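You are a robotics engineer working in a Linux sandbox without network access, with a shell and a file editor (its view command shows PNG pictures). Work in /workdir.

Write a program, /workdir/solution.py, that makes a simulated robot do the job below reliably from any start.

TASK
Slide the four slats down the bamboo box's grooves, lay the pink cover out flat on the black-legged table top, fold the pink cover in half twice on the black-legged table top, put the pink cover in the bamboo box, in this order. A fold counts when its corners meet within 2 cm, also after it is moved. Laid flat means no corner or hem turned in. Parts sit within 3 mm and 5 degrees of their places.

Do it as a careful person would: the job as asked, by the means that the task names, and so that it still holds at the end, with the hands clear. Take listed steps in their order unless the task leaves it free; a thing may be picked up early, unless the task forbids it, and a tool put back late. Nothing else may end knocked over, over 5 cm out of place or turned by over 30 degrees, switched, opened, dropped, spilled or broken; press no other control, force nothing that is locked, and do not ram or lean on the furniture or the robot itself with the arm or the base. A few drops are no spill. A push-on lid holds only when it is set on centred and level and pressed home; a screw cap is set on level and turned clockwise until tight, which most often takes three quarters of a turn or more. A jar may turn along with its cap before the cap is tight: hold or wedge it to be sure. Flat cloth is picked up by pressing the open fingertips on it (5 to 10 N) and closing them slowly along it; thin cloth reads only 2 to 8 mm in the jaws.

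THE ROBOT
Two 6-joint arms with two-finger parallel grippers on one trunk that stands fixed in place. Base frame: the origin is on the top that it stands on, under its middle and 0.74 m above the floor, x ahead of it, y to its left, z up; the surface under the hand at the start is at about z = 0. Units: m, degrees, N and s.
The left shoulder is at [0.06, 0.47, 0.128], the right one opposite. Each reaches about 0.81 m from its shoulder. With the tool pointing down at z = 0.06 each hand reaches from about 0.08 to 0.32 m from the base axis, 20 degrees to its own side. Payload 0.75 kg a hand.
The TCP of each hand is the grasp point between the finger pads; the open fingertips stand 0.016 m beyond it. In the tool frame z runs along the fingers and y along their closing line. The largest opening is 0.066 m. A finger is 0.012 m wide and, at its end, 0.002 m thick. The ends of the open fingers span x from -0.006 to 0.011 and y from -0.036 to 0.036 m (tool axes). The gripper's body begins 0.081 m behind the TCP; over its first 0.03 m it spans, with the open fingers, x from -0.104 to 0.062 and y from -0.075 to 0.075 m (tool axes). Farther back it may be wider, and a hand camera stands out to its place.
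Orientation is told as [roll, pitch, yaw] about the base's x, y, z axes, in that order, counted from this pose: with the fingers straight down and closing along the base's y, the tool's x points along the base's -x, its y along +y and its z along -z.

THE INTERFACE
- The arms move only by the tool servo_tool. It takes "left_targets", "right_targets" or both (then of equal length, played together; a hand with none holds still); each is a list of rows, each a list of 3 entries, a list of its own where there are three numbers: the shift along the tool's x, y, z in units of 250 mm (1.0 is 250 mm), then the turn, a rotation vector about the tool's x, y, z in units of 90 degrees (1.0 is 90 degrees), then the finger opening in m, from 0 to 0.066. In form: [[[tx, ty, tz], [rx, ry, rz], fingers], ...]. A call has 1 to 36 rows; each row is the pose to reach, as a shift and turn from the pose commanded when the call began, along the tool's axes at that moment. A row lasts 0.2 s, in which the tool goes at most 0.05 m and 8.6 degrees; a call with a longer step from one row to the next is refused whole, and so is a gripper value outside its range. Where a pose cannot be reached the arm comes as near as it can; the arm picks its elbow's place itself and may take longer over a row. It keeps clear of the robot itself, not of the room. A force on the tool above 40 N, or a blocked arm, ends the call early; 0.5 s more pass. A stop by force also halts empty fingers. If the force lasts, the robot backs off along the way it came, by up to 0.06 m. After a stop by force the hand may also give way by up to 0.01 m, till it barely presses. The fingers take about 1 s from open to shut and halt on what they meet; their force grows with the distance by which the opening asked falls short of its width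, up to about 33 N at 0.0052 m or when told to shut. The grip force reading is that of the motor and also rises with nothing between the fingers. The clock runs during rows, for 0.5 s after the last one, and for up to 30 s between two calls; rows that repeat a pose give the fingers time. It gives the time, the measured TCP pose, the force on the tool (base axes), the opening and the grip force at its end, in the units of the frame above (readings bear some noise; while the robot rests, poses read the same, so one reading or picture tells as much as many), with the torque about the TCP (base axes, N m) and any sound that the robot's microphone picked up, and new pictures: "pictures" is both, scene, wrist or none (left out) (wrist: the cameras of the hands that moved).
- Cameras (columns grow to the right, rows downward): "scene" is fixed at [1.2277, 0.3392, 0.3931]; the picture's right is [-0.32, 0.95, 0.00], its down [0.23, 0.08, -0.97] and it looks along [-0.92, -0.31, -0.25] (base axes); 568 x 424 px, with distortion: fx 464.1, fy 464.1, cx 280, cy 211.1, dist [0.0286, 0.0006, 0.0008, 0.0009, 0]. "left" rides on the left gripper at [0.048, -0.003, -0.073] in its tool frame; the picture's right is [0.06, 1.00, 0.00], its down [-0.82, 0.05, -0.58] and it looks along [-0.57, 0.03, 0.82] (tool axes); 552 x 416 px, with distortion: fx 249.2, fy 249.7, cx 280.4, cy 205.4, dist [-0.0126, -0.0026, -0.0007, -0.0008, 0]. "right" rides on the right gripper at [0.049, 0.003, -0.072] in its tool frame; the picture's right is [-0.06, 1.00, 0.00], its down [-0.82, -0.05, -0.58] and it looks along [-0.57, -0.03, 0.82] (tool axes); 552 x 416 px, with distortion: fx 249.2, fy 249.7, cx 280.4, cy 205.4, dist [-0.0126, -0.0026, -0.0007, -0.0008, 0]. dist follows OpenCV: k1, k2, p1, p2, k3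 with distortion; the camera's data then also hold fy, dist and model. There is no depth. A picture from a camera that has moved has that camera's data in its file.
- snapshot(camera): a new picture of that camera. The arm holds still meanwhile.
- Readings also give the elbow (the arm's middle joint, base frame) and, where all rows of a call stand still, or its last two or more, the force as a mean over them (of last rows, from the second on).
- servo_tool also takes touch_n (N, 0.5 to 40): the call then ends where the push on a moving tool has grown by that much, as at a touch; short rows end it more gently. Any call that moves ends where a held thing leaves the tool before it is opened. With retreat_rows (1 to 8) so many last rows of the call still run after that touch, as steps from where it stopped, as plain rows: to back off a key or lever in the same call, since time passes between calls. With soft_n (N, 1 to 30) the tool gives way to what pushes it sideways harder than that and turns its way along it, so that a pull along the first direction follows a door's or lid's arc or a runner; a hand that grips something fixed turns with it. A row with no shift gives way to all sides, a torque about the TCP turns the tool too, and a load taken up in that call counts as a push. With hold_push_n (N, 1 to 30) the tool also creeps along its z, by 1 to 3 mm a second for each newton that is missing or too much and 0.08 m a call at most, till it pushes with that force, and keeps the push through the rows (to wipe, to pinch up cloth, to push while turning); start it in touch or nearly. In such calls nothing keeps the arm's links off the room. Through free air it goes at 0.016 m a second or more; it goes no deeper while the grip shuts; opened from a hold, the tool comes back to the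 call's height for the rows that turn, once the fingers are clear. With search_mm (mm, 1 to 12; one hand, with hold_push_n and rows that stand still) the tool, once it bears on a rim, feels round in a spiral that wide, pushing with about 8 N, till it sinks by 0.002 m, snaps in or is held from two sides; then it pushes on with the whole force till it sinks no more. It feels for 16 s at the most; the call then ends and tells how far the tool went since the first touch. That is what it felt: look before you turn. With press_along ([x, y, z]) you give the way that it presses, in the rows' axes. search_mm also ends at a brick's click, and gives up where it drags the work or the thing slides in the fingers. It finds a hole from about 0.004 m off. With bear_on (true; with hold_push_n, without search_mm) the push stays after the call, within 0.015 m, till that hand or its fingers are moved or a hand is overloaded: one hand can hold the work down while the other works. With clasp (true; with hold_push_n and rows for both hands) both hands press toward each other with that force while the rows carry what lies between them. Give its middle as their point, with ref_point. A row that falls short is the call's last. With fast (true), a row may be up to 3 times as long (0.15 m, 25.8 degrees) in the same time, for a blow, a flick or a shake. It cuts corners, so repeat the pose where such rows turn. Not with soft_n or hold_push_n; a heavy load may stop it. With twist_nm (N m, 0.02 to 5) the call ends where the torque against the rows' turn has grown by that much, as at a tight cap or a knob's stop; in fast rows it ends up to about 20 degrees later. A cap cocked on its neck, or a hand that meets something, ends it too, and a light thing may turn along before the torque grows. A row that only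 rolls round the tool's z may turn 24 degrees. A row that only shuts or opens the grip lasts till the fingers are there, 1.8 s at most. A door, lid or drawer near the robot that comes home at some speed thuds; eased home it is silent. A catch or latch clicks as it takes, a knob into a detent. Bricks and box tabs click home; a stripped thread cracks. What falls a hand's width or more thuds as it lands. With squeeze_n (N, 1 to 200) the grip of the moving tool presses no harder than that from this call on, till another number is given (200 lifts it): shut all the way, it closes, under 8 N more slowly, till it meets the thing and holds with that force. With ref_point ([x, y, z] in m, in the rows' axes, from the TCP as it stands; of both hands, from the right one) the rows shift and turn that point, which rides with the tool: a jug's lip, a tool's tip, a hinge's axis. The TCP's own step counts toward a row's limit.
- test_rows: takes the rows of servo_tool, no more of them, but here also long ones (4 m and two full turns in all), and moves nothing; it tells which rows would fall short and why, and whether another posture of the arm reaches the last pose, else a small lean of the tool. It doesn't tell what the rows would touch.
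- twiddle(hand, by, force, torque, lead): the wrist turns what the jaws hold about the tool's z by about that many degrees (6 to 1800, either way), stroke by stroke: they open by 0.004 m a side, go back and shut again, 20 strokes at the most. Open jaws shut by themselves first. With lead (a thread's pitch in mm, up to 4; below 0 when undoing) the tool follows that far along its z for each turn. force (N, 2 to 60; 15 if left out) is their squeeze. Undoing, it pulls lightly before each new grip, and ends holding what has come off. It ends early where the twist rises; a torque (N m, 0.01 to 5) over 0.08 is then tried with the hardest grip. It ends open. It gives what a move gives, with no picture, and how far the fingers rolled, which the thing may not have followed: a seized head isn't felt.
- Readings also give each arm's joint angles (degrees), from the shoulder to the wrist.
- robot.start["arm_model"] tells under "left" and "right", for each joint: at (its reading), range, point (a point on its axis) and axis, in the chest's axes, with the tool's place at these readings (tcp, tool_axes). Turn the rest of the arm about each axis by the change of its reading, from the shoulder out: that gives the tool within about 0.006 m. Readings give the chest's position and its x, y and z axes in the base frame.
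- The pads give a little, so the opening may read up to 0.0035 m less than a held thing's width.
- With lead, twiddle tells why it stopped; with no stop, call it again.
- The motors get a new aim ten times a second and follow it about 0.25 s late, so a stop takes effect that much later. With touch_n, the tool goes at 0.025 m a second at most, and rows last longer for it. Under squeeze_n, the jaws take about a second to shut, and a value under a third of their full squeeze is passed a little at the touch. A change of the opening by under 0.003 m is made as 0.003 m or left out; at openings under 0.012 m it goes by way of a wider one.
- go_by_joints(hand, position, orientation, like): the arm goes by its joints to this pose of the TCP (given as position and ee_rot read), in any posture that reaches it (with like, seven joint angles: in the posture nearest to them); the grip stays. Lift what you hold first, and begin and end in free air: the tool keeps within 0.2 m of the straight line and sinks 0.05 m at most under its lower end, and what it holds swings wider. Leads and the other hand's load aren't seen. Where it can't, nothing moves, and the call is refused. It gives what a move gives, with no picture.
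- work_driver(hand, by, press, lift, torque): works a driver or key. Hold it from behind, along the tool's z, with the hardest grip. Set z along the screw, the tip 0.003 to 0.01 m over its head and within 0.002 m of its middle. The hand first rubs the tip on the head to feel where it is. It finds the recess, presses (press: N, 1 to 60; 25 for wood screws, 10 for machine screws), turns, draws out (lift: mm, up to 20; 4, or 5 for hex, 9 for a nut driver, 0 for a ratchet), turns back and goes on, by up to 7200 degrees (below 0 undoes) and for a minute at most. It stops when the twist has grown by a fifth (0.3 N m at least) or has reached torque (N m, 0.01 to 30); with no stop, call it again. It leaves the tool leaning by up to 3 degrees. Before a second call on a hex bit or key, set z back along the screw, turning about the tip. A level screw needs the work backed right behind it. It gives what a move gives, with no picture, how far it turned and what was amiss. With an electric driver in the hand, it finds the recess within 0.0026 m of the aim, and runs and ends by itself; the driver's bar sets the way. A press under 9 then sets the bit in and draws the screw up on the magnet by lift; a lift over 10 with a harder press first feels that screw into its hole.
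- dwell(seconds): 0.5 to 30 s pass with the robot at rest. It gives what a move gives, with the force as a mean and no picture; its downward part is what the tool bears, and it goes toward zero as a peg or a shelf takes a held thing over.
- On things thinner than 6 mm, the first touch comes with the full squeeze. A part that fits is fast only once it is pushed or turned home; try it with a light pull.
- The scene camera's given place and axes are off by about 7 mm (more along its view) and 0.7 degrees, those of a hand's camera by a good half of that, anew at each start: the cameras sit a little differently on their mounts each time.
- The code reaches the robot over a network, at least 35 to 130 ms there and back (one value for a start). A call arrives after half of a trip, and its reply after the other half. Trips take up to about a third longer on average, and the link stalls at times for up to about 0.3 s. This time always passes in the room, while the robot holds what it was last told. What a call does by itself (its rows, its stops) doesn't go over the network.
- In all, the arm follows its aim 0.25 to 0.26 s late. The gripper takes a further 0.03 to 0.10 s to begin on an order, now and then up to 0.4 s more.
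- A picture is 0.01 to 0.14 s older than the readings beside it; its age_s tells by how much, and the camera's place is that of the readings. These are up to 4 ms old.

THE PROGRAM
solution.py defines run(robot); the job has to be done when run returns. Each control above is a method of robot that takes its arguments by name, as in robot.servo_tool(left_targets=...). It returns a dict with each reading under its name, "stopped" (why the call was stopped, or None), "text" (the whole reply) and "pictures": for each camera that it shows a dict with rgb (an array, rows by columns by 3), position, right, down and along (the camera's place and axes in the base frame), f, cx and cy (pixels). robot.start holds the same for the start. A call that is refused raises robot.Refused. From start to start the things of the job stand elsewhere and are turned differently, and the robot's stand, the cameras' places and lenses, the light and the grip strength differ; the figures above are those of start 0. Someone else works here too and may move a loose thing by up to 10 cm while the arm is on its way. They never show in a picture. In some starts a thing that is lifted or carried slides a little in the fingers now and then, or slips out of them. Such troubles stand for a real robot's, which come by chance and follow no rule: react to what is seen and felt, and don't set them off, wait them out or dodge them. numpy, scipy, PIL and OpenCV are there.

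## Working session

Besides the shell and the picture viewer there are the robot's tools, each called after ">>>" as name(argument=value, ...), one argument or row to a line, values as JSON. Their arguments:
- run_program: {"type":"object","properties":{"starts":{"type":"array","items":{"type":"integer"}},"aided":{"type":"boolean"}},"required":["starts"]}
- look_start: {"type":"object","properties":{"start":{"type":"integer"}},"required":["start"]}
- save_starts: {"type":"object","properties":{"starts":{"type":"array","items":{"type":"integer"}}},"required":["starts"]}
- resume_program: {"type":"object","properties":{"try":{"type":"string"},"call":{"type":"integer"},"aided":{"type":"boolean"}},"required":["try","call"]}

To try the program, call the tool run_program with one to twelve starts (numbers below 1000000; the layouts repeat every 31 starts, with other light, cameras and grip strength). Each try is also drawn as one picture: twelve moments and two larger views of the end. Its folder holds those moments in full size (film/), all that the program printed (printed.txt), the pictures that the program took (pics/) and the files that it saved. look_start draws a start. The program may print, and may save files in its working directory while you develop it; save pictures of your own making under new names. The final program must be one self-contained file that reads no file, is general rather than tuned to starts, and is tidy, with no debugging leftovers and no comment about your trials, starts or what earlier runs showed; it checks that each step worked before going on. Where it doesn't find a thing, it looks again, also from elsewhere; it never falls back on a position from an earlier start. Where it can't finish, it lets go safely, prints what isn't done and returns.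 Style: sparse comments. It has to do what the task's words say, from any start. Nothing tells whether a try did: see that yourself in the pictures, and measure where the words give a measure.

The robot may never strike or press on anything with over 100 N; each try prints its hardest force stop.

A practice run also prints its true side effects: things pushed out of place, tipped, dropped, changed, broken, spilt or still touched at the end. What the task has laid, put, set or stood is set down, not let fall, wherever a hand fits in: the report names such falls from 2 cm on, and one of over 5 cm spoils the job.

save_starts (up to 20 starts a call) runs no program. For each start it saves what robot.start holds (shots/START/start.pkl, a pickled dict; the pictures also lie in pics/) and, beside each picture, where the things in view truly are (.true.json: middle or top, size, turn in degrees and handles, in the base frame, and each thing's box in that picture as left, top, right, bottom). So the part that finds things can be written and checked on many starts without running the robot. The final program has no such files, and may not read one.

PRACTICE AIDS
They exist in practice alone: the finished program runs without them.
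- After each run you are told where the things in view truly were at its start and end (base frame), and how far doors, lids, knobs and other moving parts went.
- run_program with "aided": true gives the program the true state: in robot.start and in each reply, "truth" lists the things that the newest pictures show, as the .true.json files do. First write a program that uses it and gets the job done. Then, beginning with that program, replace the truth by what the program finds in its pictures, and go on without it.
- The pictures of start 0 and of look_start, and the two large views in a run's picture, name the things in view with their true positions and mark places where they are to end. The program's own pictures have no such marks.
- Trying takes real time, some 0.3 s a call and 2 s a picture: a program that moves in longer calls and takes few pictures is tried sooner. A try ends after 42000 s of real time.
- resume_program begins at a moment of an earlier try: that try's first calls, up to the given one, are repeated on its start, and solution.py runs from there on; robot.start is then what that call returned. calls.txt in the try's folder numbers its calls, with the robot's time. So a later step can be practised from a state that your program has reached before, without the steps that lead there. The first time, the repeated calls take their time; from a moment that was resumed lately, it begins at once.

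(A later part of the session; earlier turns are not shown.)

View /workdir/dev/m.png

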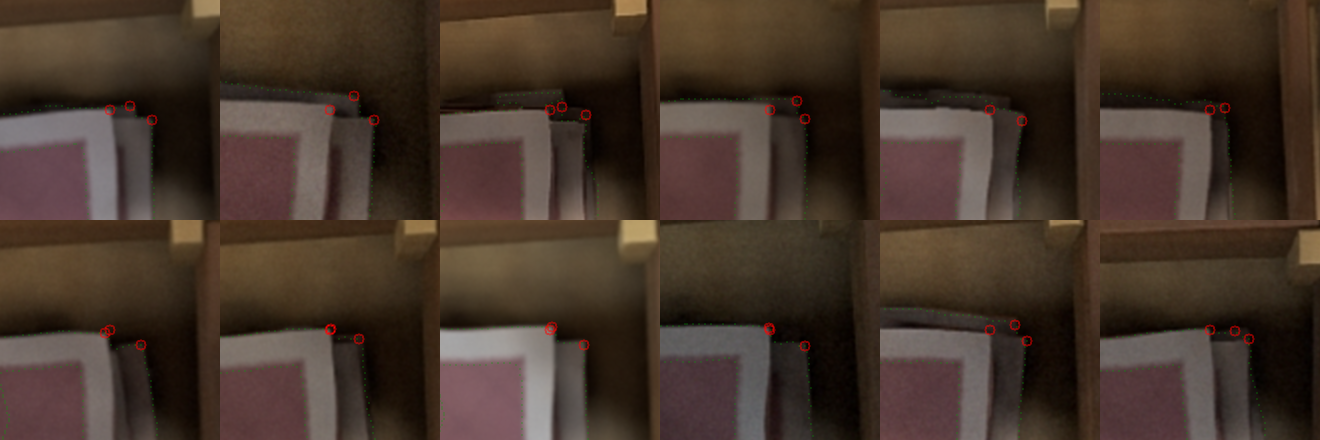

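>>> run_program(
  starts=[181,182,183,184,185,186,187,188,189,190],
)

```text
start 181: the program ran to its end; ended at 1251 s after 610 calls; force stops 0; side effects: none; picture: runs/087_start181/film.png
truly, at the start (base frame, m): side slat middle [0.308, 0.355, 0.034], turned 11.0 degrees; side slat middle [0.317, 0.306, 0.034], turned 11.0 degrees; side slat middle [0.327, 0.257, 0.034], turned 11.0 degrees; side slat middle [0.337, 0.208, 0.034], turned 11.0 degrees; pink cover middle [0.355, -0.059, 0.021], its own corners [[0.281, 0.054, 0.04], [0.318, -0.106, 0.003], [0.369, -0.193, 0.003], [0.449, 0.079, 0.01]], 32% lying open; black-legged table top top [0.29, -0.05, 0.0], turned -90.0 degrees; bamboo box top [0.305, -0.4, 0.009], turned 0.0 degrees; bamboo box middle [0.305, -0.4, 0.031], turned -90.0 degrees; yellow t-shirt middle [0.594, -0.5, 0.035], its own corners (two of the hem, then the upper outer ends) [[0.513, -0.495, 0.002], [0.589, -0.477, 0.001], [0.61, -0.598, 0.001], [0.533, -0.427, 0.003]], the middle of its top edge [0.686, -0.552, 0.002], 17% lying open; slat insert middle [0.322, 0.282, 0.012], turned -79.0 degrees
truly, at the end (base frame, m): side slat middle [0.322, -0.278, 0.035], turned 180.0 degrees; side slat middle [0.196, -0.403, 0.035], turned -90.0 degrees; side slat middle [0.447, -0.404, 0.035], turned -90.0 degrees; side slat middle [0.322, -0.528, 0.035], turned 180.0 degrees; pink cover middle [0.322, -0.4, 0.022], its own corners [[0.227, -0.482, 0.014], [0.233, -0.484, 0.029], [0.226, -0.479, 0.025], [0.226, -0.478, 0.019]], 26% lying open; black-legged table top top [0.29, -0.05, 0.0], turned -90.0 degrees; bamboo box top [0.321, -0.403, 0.009], turned 0.0 degrees; bamboo box middle [0.321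, -0.403, 0.031], turned -90.0 degrees; slat insert middle [0.322, 0.294, 0.012], turned -79.0 degrees; yellow t-shirt middle [0.594, -0.5, 0.035], its own corners (two of the hem, then the upper outer ends) [[0.513, -0.495, 0.002], [0.589, -0.477, 0.001], [0.61, -0.598, 0.001], [0.533, -0.427, 0.003]], the middle of its top edge [0.686, -0.552, 0.002], 17% lying open

start 182: the program ran to its end; ended at 716 s after 384 calls; force stops 0; side effects: none; picture: runs/087_start182/film.png
truly, at the start (base frame, m): side slat middle [0.3, 0.353, 0.034], turned -7.0 degrees; side slat middle [0.294, 0.304, 0.034], turned -7.0 degrees; side slat middle [0.288, 0.254, 0.034], turned -7.0 degrees; side slat middle [0.282, 0.205, 0.034], turned -7.0 degrees; pink cover middle [0.355, -0.059, 0.021], its own corners [[0.281, 0.054, 0.04], [0.318, -0.106, 0.003], [0.369, -0.193, 0.003], [0.449, 0.079, 0.01]], 32% lying open; bamboo box top [0.305, -0.4, 0.009], turned 0.0 degrees; bamboo box middle [0.305, -0.4, 0.031], turned -90.0 degrees; yellow t-shirt middle [0.594, -0.5, 0.035], its own corners (two of the hem, then the upper outer ends) [[0.513, -0.495, 0.002], [0.589, -0.477, 0.001], [0.61, -0.598, 0.001], [0.533, -0.427, 0.003]], the middle of its top edge [0.686, -0.552, 0.002], 17% lying open; slat insert middle [0.291, 0.279, 0.012], turned -97.0 degrees
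truly, at the end (base frame, m): side slat middle [0.32, -0.277, 0.035], turned 180.0 degrees; side slat middle [0.444, -0.403, 0.035], turned -91.0 degrees; side slat middle [0.195, -0.4, 0.035], turned -91.0 degrees; side slat middle [0.319, -0.527, 0.035], turned 179.0 degrees; pink cover middle [0.324, -0.407, 0.022], its own corners [[0.223, -0.487, 0.016], [0.225, -0.491, 0.021], [0.231, -0.493, 0.029], [0.235, -0.483, 0.012]], 25% lying open; black-legged table top top [0.29, -0.05, 0.0], turned -90.0 degrees; bamboo box top [0.319, -0.402, 0.009], turned -1.0 degrees; bamboo box middle [0.319, -0.402, 0.031], turned -91.0 degrees; slat insert middle [0.291, 0.28, 0.012], turned -97.0 degrees; yellow t-shirt middle [0.594, -0.5, 0.035], its own corners (two of the hem, then the upper outer ends) [[0.513, -0.495, 0.002], [0.589, -0.477, 0.001], [0.61, -0.598, 0.001], [0.533, -0.427, 0.003]], the middle of its top edge [0.686, -0.552, 0.002], 17% lying open

start 183: the program ran to its end; ended at 606 s after 327 calls; force stops 0; side effects: none; picture: runs/087_start183/film.png
truly, at the start (base frame, m): side slat middle [0.323, 0.357, 0.034], turned 1.0 degrees; side slat middle [0.324, 0.307, 0.034], turned 1.0 degrees; side slat middle [0.325, 0.257, 0.034], turned 1.0 degrees; side slat middle [0.326, 0.207, 0.034], turned 1.0 degrees; pink cover middle [0.355, -0.059, 0.021], its own corners [[0.281, 0.054, 0.04], [0.318, -0.106, 0.003], [0.369, -0.193, 0.003], [0.449, 0.079, 0.01]], 32% lying open; bamboo box top [0.305, -0.4, 0.009], turned 0.0 degrees; slat insert middle [0.324, 0.282, 0.012], turned -89.0 degrees; bamboo box middle [0.305, -0.4, 0.031], turned -90.0 degrees; yellow t-shirt middle [0.594, -0.5, 0.035], its own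 corners (two of the hem, then the upper outer ends) [[0.513, -0.495, 0.002], [0.589, -0.477, 0.001], [0.61, -0.598, 0.001], [0.533, -0.427, 0.003]], the middle of its top edge [0.686, -0.552, 0.002], 17% lying open
truly, at the end (base frame, m): side slat middle [0.321, -0.277, 0.035], turned -178.0 degrees; side slat middle [0.449, -0.398, 0.035], turned -88.0 degrees; side slat middle [0.2, -0.406, 0.035], turned -89.0 degrees; side slat middle [0.328, -0.527, 0.035], turned -179.0 degrees; pink cover middle [0.327, -0.405, 0.022], its own corners [[0.24, -0.483, 0.012], [0.241, -0.491, 0.03], [0.228, -0.487, 0.02], [0.233, -0.488, 0.016]], 26% lying open; black-legged table top top [0.29, -0.05, 0.0], turned -90.0 degrees; bamboo box top [0.324, -0.402, 0.009], turned 2.0 degrees; bamboo box middle [0.324, -0.402, 0.031], turned -88.0 degrees; slat insert middle [0.324, 0.282, 0.012], turned -89.0 degrees; yellow t-shirt middle [0.594, -0.5, 0.035], its own corners (two of the hem, then the upper outer ends) [[0.513, -0.495, 0.002], [0.589, -0.477, 0.001], [0.61, -0.598, 0.001], [0.533, -0.427, 0.003]], the middle of its top edge [0.686, -0.552, 0.002], 17% lying open

start 184: the program ran to its end; ended at 650 s after 347 calls; force stops 0; side effects: none; picture: runs/087_start184/film.png
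truly, at the start (base frame, m): side slat middle [0.357, 0.356, 0.034], turned 3.0 degrees; side slat middle [0.36, 0.306, 0.034], turned 3.0 degrees; side slat middle [0.363, 0.256, 0.034], turned 3.0 degrees; side slat middle [0.365, 0.206, 0.034], turned 3.0 degrees; pink cover middle [0.355, -0.059, 0.021], its own corners [[0.281, 0.054, 0.04], [0.318, -0.106, 0.003], [0.369, -0.193, 0.003], [0.449, 0.079, 0.01]], 32% lying open; black-legged table top top [0.29, -0.05, 0.0], turned -90.0 degrees; bamboo box top [0.305, -0.4, 0.009], turned 0.0 degrees; slat insert middle [0.361, 0.281, 0.012], turned -87.0 degrees; bamboo box middle [0.305, -0.4, 0.031], turned -90.0 degrees; yellow t-shirt middle [0.594, -0.5, 0.035], its own corners (two of the hem, then the upper outer ends) [[0.513, -0.495, 0.002], [0.589, -0.477, 0.001], [0.61, -0.598, 0.001], [0.533, -0.427, 0.003]], the middle of its top edge [0.686, -0.552, 0.002], 17% lying open
truly, at the end (base frame, m): side slat middle [0.325, -0.277, 0.035], turned -179.0 degrees; side slat middle [0.453, -0.398, 0.035], turned -89.0 degrees; side slat middle [0.203, -0.404, 0.035], turned -89.0 degrees; side slat middle [0.33, -0.526, 0.035], turned -179.0 degrees; pink cover middle [0.325, -0.401, 0.022], its own corners [[0.232, -0.486, 0.013], [0.243, -0.49, 0.03], [0.228, -0.483, 0.024], [0.231, -0.492, 0.02]], 25% lying open; black-legged table top top [0.29, -0.05, 0.0], turned -90.0 degrees; bamboo box top [0.327, -0.401, 0.009], turned 1.0 degrees; bamboo box middle [0.327, -0.401, 0.031], turned -89.0 degrees; slat insert middle [0.361, 0.282, 0.012], turned -87.0 degrees; yellow t-shirt middle [0.594, -0.5, 0.035], its own corners (two of the hem, then the upper outer ends) [[0.513, -0.495, 0.002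], [0.589, -0.477, 0.001], [0.61, -0.598, 0.001], [0.533, -0.427, 0.003]], the middle of its top edge [0.686, -0.552, 0.002], 17% lying open

start 185: the program ran to its end; ended at 2373 s after 1045 calls; force stops 3, the hardest at 48 N; side effects: none; picture: runs/087_start185/film.png
truly, at the start (base frame, m): side slat middle [0.307, 0.341, 0.034], turned 20.0 degrees; side slat middle [0.325, 0.295, 0.034], turned 20.0 degrees; side slat middle [0.342, 0.248, 0.034], turned 20.0 degrees; side slat middle [0.359, 0.201, 0.034], turned 20.0 degrees; pink cover middle [0.355, -0.059, 0.021], its own corners [[0.281, 0.054, 0.04], [0.318, -0.106, 0.003], [0.369, -0.193, 0.003], [0.449, 0.079, 0.01]], 32% lying open; black-legged table top top [0.29, -0.05, 0.0], turned -90.0 degrees; bamboo box top [0.305, -0.4, 0.009], turned 0.0 degrees; bamboo box middle [0.305, -0.4, 0.031], turned -90.0 degrees; yellow t-shirt middle [0.594, -0.5, 0.035], its own corners (two of the hem, then the upper outer ends) [[0.513, -0.495, 0.002], [0.589, -0.477, 0.001], [0.61, -0.598, 0.001], [0.533, -0.427, 0.003]], the middle of its top edge [0.686, -0.552, 0.002], 17% lying open; slat insert middle [0.333, 0.271, 0.012], turned -70.0 degrees
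truly, at the end (base frame, m): side slat middle [0.322, -0.277, 0.035], turned -179.0 degrees; side slat middle [0.45, -0.399, 0.035], turned -89.0 degrees; side slat middle [0.2, -0.405, 0.035], turned -89.0 degrees; side slat middle [0.328, -0.527, 0.035], turned -179.0 degrees; pink cover middle [0.319, -0.402, 0.022], its own corners [[0.234, -0.496, 0.03], [0.228, -0.488, 0.023], [0.226, -0.488, 0.017], [0.232, -0.489, 0.012]], 26% lying open; black-legged table top top [0.29, -0.05, 0.0], turned -90.0 degrees; bamboo box top [0.325, -0.402, 0.009], turned 1.0 degrees; bamboo box middle [0.325, -0.402, 0.031], turned -89.0 degrees; slat insert middle [0.334, 0.3, 0.012], turned -69.0 degrees; yellow t-shirt middle [0.594, -0.5, 0.035], its own corners (two of the hem, then the upper outer ends) [[0.513, -0.495, 0.002], [0.589, -0.477, 0.001], [0.61, -0.598, 0.001], [0.533, -0.427, 0.003]], the middle of its top edge [0.686, -0.552, 0.002], 17% lying open

start 186: the program ran to its end; ended at 812 s after 402 calls; force stops 0; side effects: none; picture: runs/087_start186/film.png
truly, at the start (base frame, m): side slat middle [0.304, 0.346, 0.034], turned -12.0 degrees; side slat middle [0.293, 0.298, 0.034], turned -12.0 degrees; side slat middle [0.282, 0.249, 0.034], turned -12.0 degrees; side slat middle [0.271, 0.2, 0.034], turned -12.0 degrees; pink cover middle [0.355, -0.059, 0.021], its own corners [[0.281, 0.054, 0.04], [0.318, -0.106, 0.003], [0.369, -0.193, 0.003], [0.449, 0.079, 0.01]], 32% lying open; black-legged table top top [0.29, -0.05, 0.0], turned -90.0 degrees; bamboo box top [0.305, -0.4, 0.009], turned 0.0 degrees; bamboo box middle [0.305, -0.4, 0.031], turned -90.0 degrees; yellow t-shirt middle [0.594, -0.5, 0.035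], its own corners (two of the hem, then the upper outer ends) [[0.513, -0.495, 0.002], [0.589, -0.477, 0.001], [0.61, -0.598, 0.001], [0.533, -0.427, 0.003]], the middle of its top edge [0.686, -0.552, 0.002], 17% lying open; slat insert middle [0.288, 0.273, 0.012], turned -102.0 degrees
truly, at the end (base frame, m): side slat middle [0.315, -0.272, 0.035], turned -178.0 degrees; side slat middle [0.444, -0.393, 0.035], turned -88.0 degrees; side slat middle [0.195, -0.401, 0.035], turned -88.0 degrees; side slat middle [0.324, -0.522, 0.035], turned -178.0 degrees; pink cover middle [0.319, -0.393, 0.024], its own corners [[0.229, -0.479, 0.018], [0.228, -0.481, 0.023], [0.236, -0.486, 0.03], [0.236, -0.476, 0.012]], 25% lying open; black-legged table top top [0.29, -0.05, 0.0], turned -90.0 degrees; bamboo box top [0.32, -0.397, 0.009], turned 2.0 degrees; bamboo box middle [0.32, -0.397, 0.031], turned -88.0 degrees; slat insert middle [0.289, 0.307, 0.012], turned -102.0 degrees; yellow t-shirt middle [0.594, -0.5, 0.035], its own corners (two of the hem, then the upper outer ends) [[0.513, -0.495, 0.002], [0.589, -0.477, 0.001], [0.61, -0.598, 0.001], [0.533, -0.427, 0.003]], the middle of its top edge [0.686, -0.552, 0.002], 17% lying open

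start 187: the program ran to its end; ended at 697 s after 358 calls; force stops 0; side effects: none; picture: runs/087_start187/film.png
truly, at the start (base frame, m): side slat middle [0.386, 0.354, 0.034], turned -4.0 degrees; side slat middle [0.383, 0.304, 0.034], turned -4.0 degrees; side slat middle [0.379, 0.254, 0.034], turned -4.0 degrees; side slat middle [0.376, 0.204, 0.034], turned -4.0 degrees; pink cover middle [0.355, -0.059, 0.021], its own corners [[0.281, 0.054, 0.04], [0.318, -0.106, 0.003], [0.369, -0.193, 0.003], [0.449, 0.079, 0.01]], 32% lying open; black-legged table top top [0.29, -0.05, 0.0], turned -90.0 degrees; bamboo box top [0.305, -0.4, 0.009], turned 0.0 degrees; bamboo box middle [0.305, -0.4, 0.031], turned -90.0 degrees; yellow t-shirt middle [0.594, -0.5, 0.035], its own corners (two of the hem, then the upper outer ends) [[0.513, -0.495, 0.002], [0.589, -0.477, 0.001], [0.61, -0.598, 0.001], [0.533, -0.427, 0.003]], the middle of its top edge [0.686, -0.552, 0.002], 17% lying open; slat insert middle [0.381, 0.279, 0.012], turned -94.0 degrees
truly, at the end (base frame, m): side slat middle [0.319, -0.276, 0.035], turned -179.0 degrees; side slat middle [0.195, -0.403, 0.035], turned -89.0 degrees; side slat middle [0.445, -0.4, 0.035], turned -89.0 degrees; side slat middle [0.322, -0.526, 0.035], turned -179.0 degrees; pink cover middle [0.319, -0.4, 0.022], its own corners [[0.236, -0.49, 0.012], [0.236, -0.489, 0.03], [0.224, -0.483, 0.023], [0.229, -0.492, 0.02]], 26% lying open; black-legged table top top [0.29, -0.05, 0.0], turned -90.0 degrees; bamboo box top [0.32, -0.401, 0.009], turned 1.0 degrees; bamboo box middle [0.32, -0.401, 0.031], turned -89.0 degrees; slat insert middle [0.381, 0.279, 0.012], turned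 -94.0 degrees; yellow t-shirt middle [0.594, -0.5, 0.035], its own corners (two of the hem, then the upper outer ends) [[0.513, -0.495, 0.002], [0.589, -0.477, 0.001], [0.61, -0.598, 0.001], [0.533, -0.427, 0.003]], the middle of its top edge [0.686, -0.552, 0.002], 17% lying open

start 188: the program ran to its end; ended at 1039 s after 521 calls; force stops 1, the hardest at 46 N; side effects: none; picture: runs/087_start188/film.png
truly, at the start (base frame, m): side slat middle [0.296, 0.347, 0.034], turned 19.0 degrees; side slat middle [0.313, 0.3, 0.034], turned 19.0 degrees; side slat middle [0.329, 0.252, 0.034], turned 19.0 degrees; side slat middle [0.345, 0.205, 0.034], turned 19.0 degrees; pink cover middle [0.355, -0.059, 0.021], its own corners [[0.281, 0.054, 0.04], [0.318, -0.106, 0.003], [0.369, -0.193, 0.003], [0.449, 0.079, 0.01]], 32% lying open; black-legged table top top [0.29, -0.05, 0.0], turned -90.0 degrees; bamboo box top [0.305, -0.4, 0.009], turned 0.0 degrees; bamboo box middle [0.305, -0.4, 0.031], turned -90.0 degrees; yellow t-shirt middle [0.594, -0.5, 0.035], its own corners (two of the hem, then the upper outer ends) [[0.513, -0.495, 0.002], [0.589, -0.477, 0.001], [0.61, -0.598, 0.001], [0.533, -0.427, 0.003]], the middle of its top edge [0.686, -0.552, 0.002], 17% lying open; slat insert middle [0.321, 0.276, 0.012], turned -71.0 degrees
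truly, at the end (base frame, m): side slat middle [0.322, -0.275, 0.035], turned 180.0 degrees; side slat middle [0.447, -0.4, 0.035], turned -90.0 degrees; side slat middle [0.197, -0.4, 0.035], turned -90.0 degrees; side slat middle [0.322, -0.525, 0.035], turned 180.0 degrees; pink cover middle [0.32, -0.396, 0.022], its own corners [[0.221, -0.473, 0.017], [0.224, -0.478, 0.012], [0.227, -0.48, 0.031], [0.226, -0.473, 0.023]], 25% lying open; black-legged table top top [0.29, -0.05, 0.0], turned -90.0 degrees; bamboo box top [0.322, -0.4, 0.009], turned 0.0 degrees; bamboo box middle [0.322, -0.4, 0.031], turned -90.0 degrees; slat insert middle [0.319, 0.309, 0.012], turned -71.0 degrees; yellow t-shirt middle [0.594, -0.5, 0.035], its own corners (two of the hem, then the upper outer ends) [[0.513, -0.495, 0.002], [0.589, -0.477, 0.001], [0.61, -0.598, 0.001], [0.533, -0.427, 0.003]], the middle of its top edge [0.686, -0.552, 0.002], 17% lying open

start 189: the program ran to its end; ended at 626 s after 333 calls; force stops 0; side effects: none; picture: runs/087_start189/film.png
truly, at the start (base frame, m): side slat middle [0.319, 0.346, 0.034], turned -3.0 degrees; side slat middle [0.317, 0.296, 0.034], turned -3.0 degrees; side slat middle [0.314, 0.246, 0.034], turned -3.0 degrees; side slat middle [0.312, 0.196, 0.034], turned -3.0 degrees; pink cover middle [0.355, -0.059, 0.021], its own corners [[0.281, 0.054, 0.04], [0.318, -0.106, 0.003], [0.369, -0.193, 0.003], [0.449, 0.079, 0.01]], 32% lying open; bamboo box top [0.305, -0.4, 0.009], turned 0.0 degrees; slat insert middle [0.316, 0.271, 0.012], turned -93.0 degrees; bamboo box middle [0.305, -0.4, 0.031], turned -90.0 degrees; yellow t-shirt middle [0.594, -0.5, 0.035], its own corners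 (two of the hem, then the upper outer ends) [[0.513, -0.495, 0.002], [0.589, -0.477, 0.001], [0.61, -0.598, 0.001], [0.533, -0.427, 0.003]], the middle of its top edge [0.686, -0.552, 0.002], 17% lying open
truly, at the end (base frame, m): side slat middle [0.315, -0.271, 0.035], turned -179.0 degrees; side slat middle [0.442, -0.395, 0.035], turned -89.0 degrees; side slat middle [0.192, -0.399, 0.035], turned -89.0 degrees; side slat middle [0.32, -0.522, 0.035], turned -179.0 degrees; pink cover middle [0.314, -0.398, 0.022], its own corners [[0.228, -0.484, 0.012], [0.232, -0.488, 0.031], [0.22, -0.484, 0.023], [0.223, -0.486, 0.018]], 25% lying open; black-legged table top top [0.29, -0.05, 0.0], turned -90.0 degrees; bamboo box top [0.317, -0.397, 0.009], turned 1.0 degrees; bamboo box middle [0.317, -0.397, 0.031], turned -89.0 degrees; slat insert middle [0.315, 0.285, 0.012], turned -93.0 degrees; yellow t-shirt middle [0.594, -0.5, 0.035], its own corners (two of the hem, then the upper outer ends) [[0.513, -0.495, 0.002], [0.589, -0.477, 0.001], [0.61, -0.598, 0.001], [0.533, -0.427, 0.003]], the middle of its top edge [0.686, -0.552, 0.002], 17% lying open

start 190: the program ran to its end; ended at 969 s after 488 calls; force stops 0; side effects: none; picture: runs/087_start190/film.png
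truly, at the start (base frame, m): side slat middle [0.367, 0.349, 0.034], turned -6.0 degrees; side slat middle [0.361, 0.299, 0.034], turned -6.0 degrees; side slat middle [0.356, 0.249, 0.034], turned -6.0 degrees; side slat middle [0.351, 0.2, 0.034], turned -6.0 degrees; pink cover middle [0.355, -0.059, 0.021], its own corners [[0.281, 0.054, 0.04], [0.318, -0.106, 0.003], [0.369, -0.193, 0.003], [0.449, 0.079, 0.01]], 32% lying open; black-legged table top top [0.29, -0.05, 0.0], turned -90.0 degrees; bamboo box top [0.305, -0.4, 0.009], turned 0.0 degrees; slat insert middle [0.359, 0.274, 0.012], turned -96.0 degrees; bamboo box middle [0.305, -0.4, 0.031], turned -90.0 degrees; yellow t-shirt middle [0.594, -0.5, 0.035], its own corners (two of the hem, then the upper outer ends) [[0.513, -0.495, 0.002], [0.589, -0.477, 0.001], [0.61, -0.598, 0.001], [0.533, -0.427, 0.003]], the middle of its top edge [0.686, -0.552, 0.002], 17% lying open
truly, at the end (base frame, m): side slat middle [0.316, -0.274, 0.035], turned -179.0 degrees; side slat middle [0.192, -0.4, 0.035], turned -90.0 degrees; side slat middle [0.442, -0.398, 0.035], turned -89.0 degrees; side slat middle [0.319, -0.524, 0.035], turned -180.0 degrees; pink cover middle [0.316, -0.398, 0.022], its own corners [[0.222, -0.484, 0.012], [0.228, -0.481, 0.031], [0.221, -0.477, 0.023], [0.215, -0.477, 0.017]], 26% lying open; black-legged table top top [0.29, -0.05, 0.0], turned -90.0 degrees; bamboo box top [0.317, -0.399, 0.009], turned 1.0 degrees; bamboo box middle [0.317, -0.399, 0.031], turned -89.0 degrees; slat insert middle [0.359, 0.29, 0.012], turned -96.0 degrees; yellow t-shirt middle [0.594, -0.5, 0.035], its own corners (two of the hem, then the upper outer ends) [[0.513, -0.495,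 0.002], [0.589, -0.477, 0.001], [0.61, -0.598, 0.001], [0.533, -0.427, 0.003]], the middle of its top edge [0.686, -0.552, 0.002], 17% lying open
```

```bash
cd /workdir && cmp solution.py old/final_v4.py && cmp solution.py runs/087_start190/solution.py && echo same; python3 - <<'EOF'
import numpy as np
C={181:[[227,-482,14],[233,-484,29],[226,-479,25],[226,-478,19]],
182:[[223,-487,16],[225,-491,21],[231,-493,29],[235,-483,12]],
183:[[240,-483,12],[241,-491,30],[228,-487,20],[233,-488,16]],
184:[[232,-486,13],[243,-490,30],[228,-483,24],[231,-492,20]],
185:[[234,-496,30],[228,-488,23],[226,-488,17],[232,-489,12]],
186:[[229,-479,18],[228,-481,23],[236,-486,30],[236,-476,12]],
187:[[236,-490,12],[236,-489,30],[224,-483,23],[229,-492,20]],
188:[[221,-473,17],[224,-478,12],[227,-480,31],[226,-473,23]],
189:[[228,-484,12],[232,-488,31],[220,-484,23],[223,-486,18]],
190:[[222,-484,12],[228,-481,31],[221,-477,23],[215,-477,17]]}
for k,c in C.items():
    c=np.array(c,float); D=c[:,None]-c; print(k,'level %.1f 3d %.1f'%(np.linalg.norm(D[...,:2],axis=2).max(),np.linalg.norm(D,axis=2).max()))
EOF
cat runs/087_*/printed.txt | wc -c; python3 dev/offredo.py 087 | awk '{n=gsub(/\[l/,"[l"); print $1, "first folds inspected:", n, "looks:", NF-1}'
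python3 - <<'EOF'
import glob,cv2,numpy as np
ims=[cv2.resize(cv2.imread(sorted(glob.glob(d+'/film/*.png'))[-1]),(284,212),interpolation=cv2.INTER_AREA) for d in sorted(glob.glob('/workdir/runs/087_*'))]
cv2.imwrite('/workdir/dev/m.png',np.vstack([np.hstack(ims[:5]),np.hstack(ims[5:])]))
EOF
```

```text
same
181 level 9.2 3d 16.3
182 level 12.8 3d 20.1
183 level 13.6 3d 19.7
184 level 16.6 3d 20.6
185 level 11.3 3d 19.4
186 level 10.0 3d 20.6
187 level 13.9 3d 18.0
188 level 9.2 3d 19.3
189 level 12.6 3d 19.8
190 level 13.6 3d 20.1
0
181 first folds inspected: 3 looks: 35
182 first folds inspected: 1 looks: 14
183 first folds inspected: 1 looks: 13
184 first folds inspected: 1 looks: 13
185 first folds inspected: 4 looks: 76
186 first folds inspected: 1 looks: 11
187 first folds inspected: 1 looks: 13
188 first folds inspected: 2 looks: 28
189 first folds inspected: 1 looks: 13
190 first folds inspected: 2 looks: 27
```

View /workdir/dev/m.png

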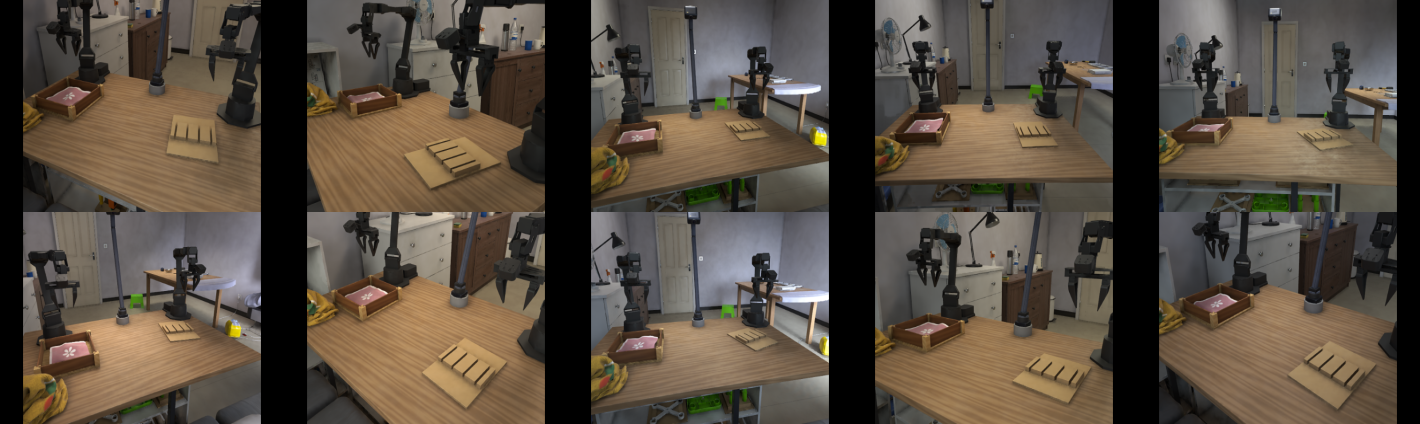

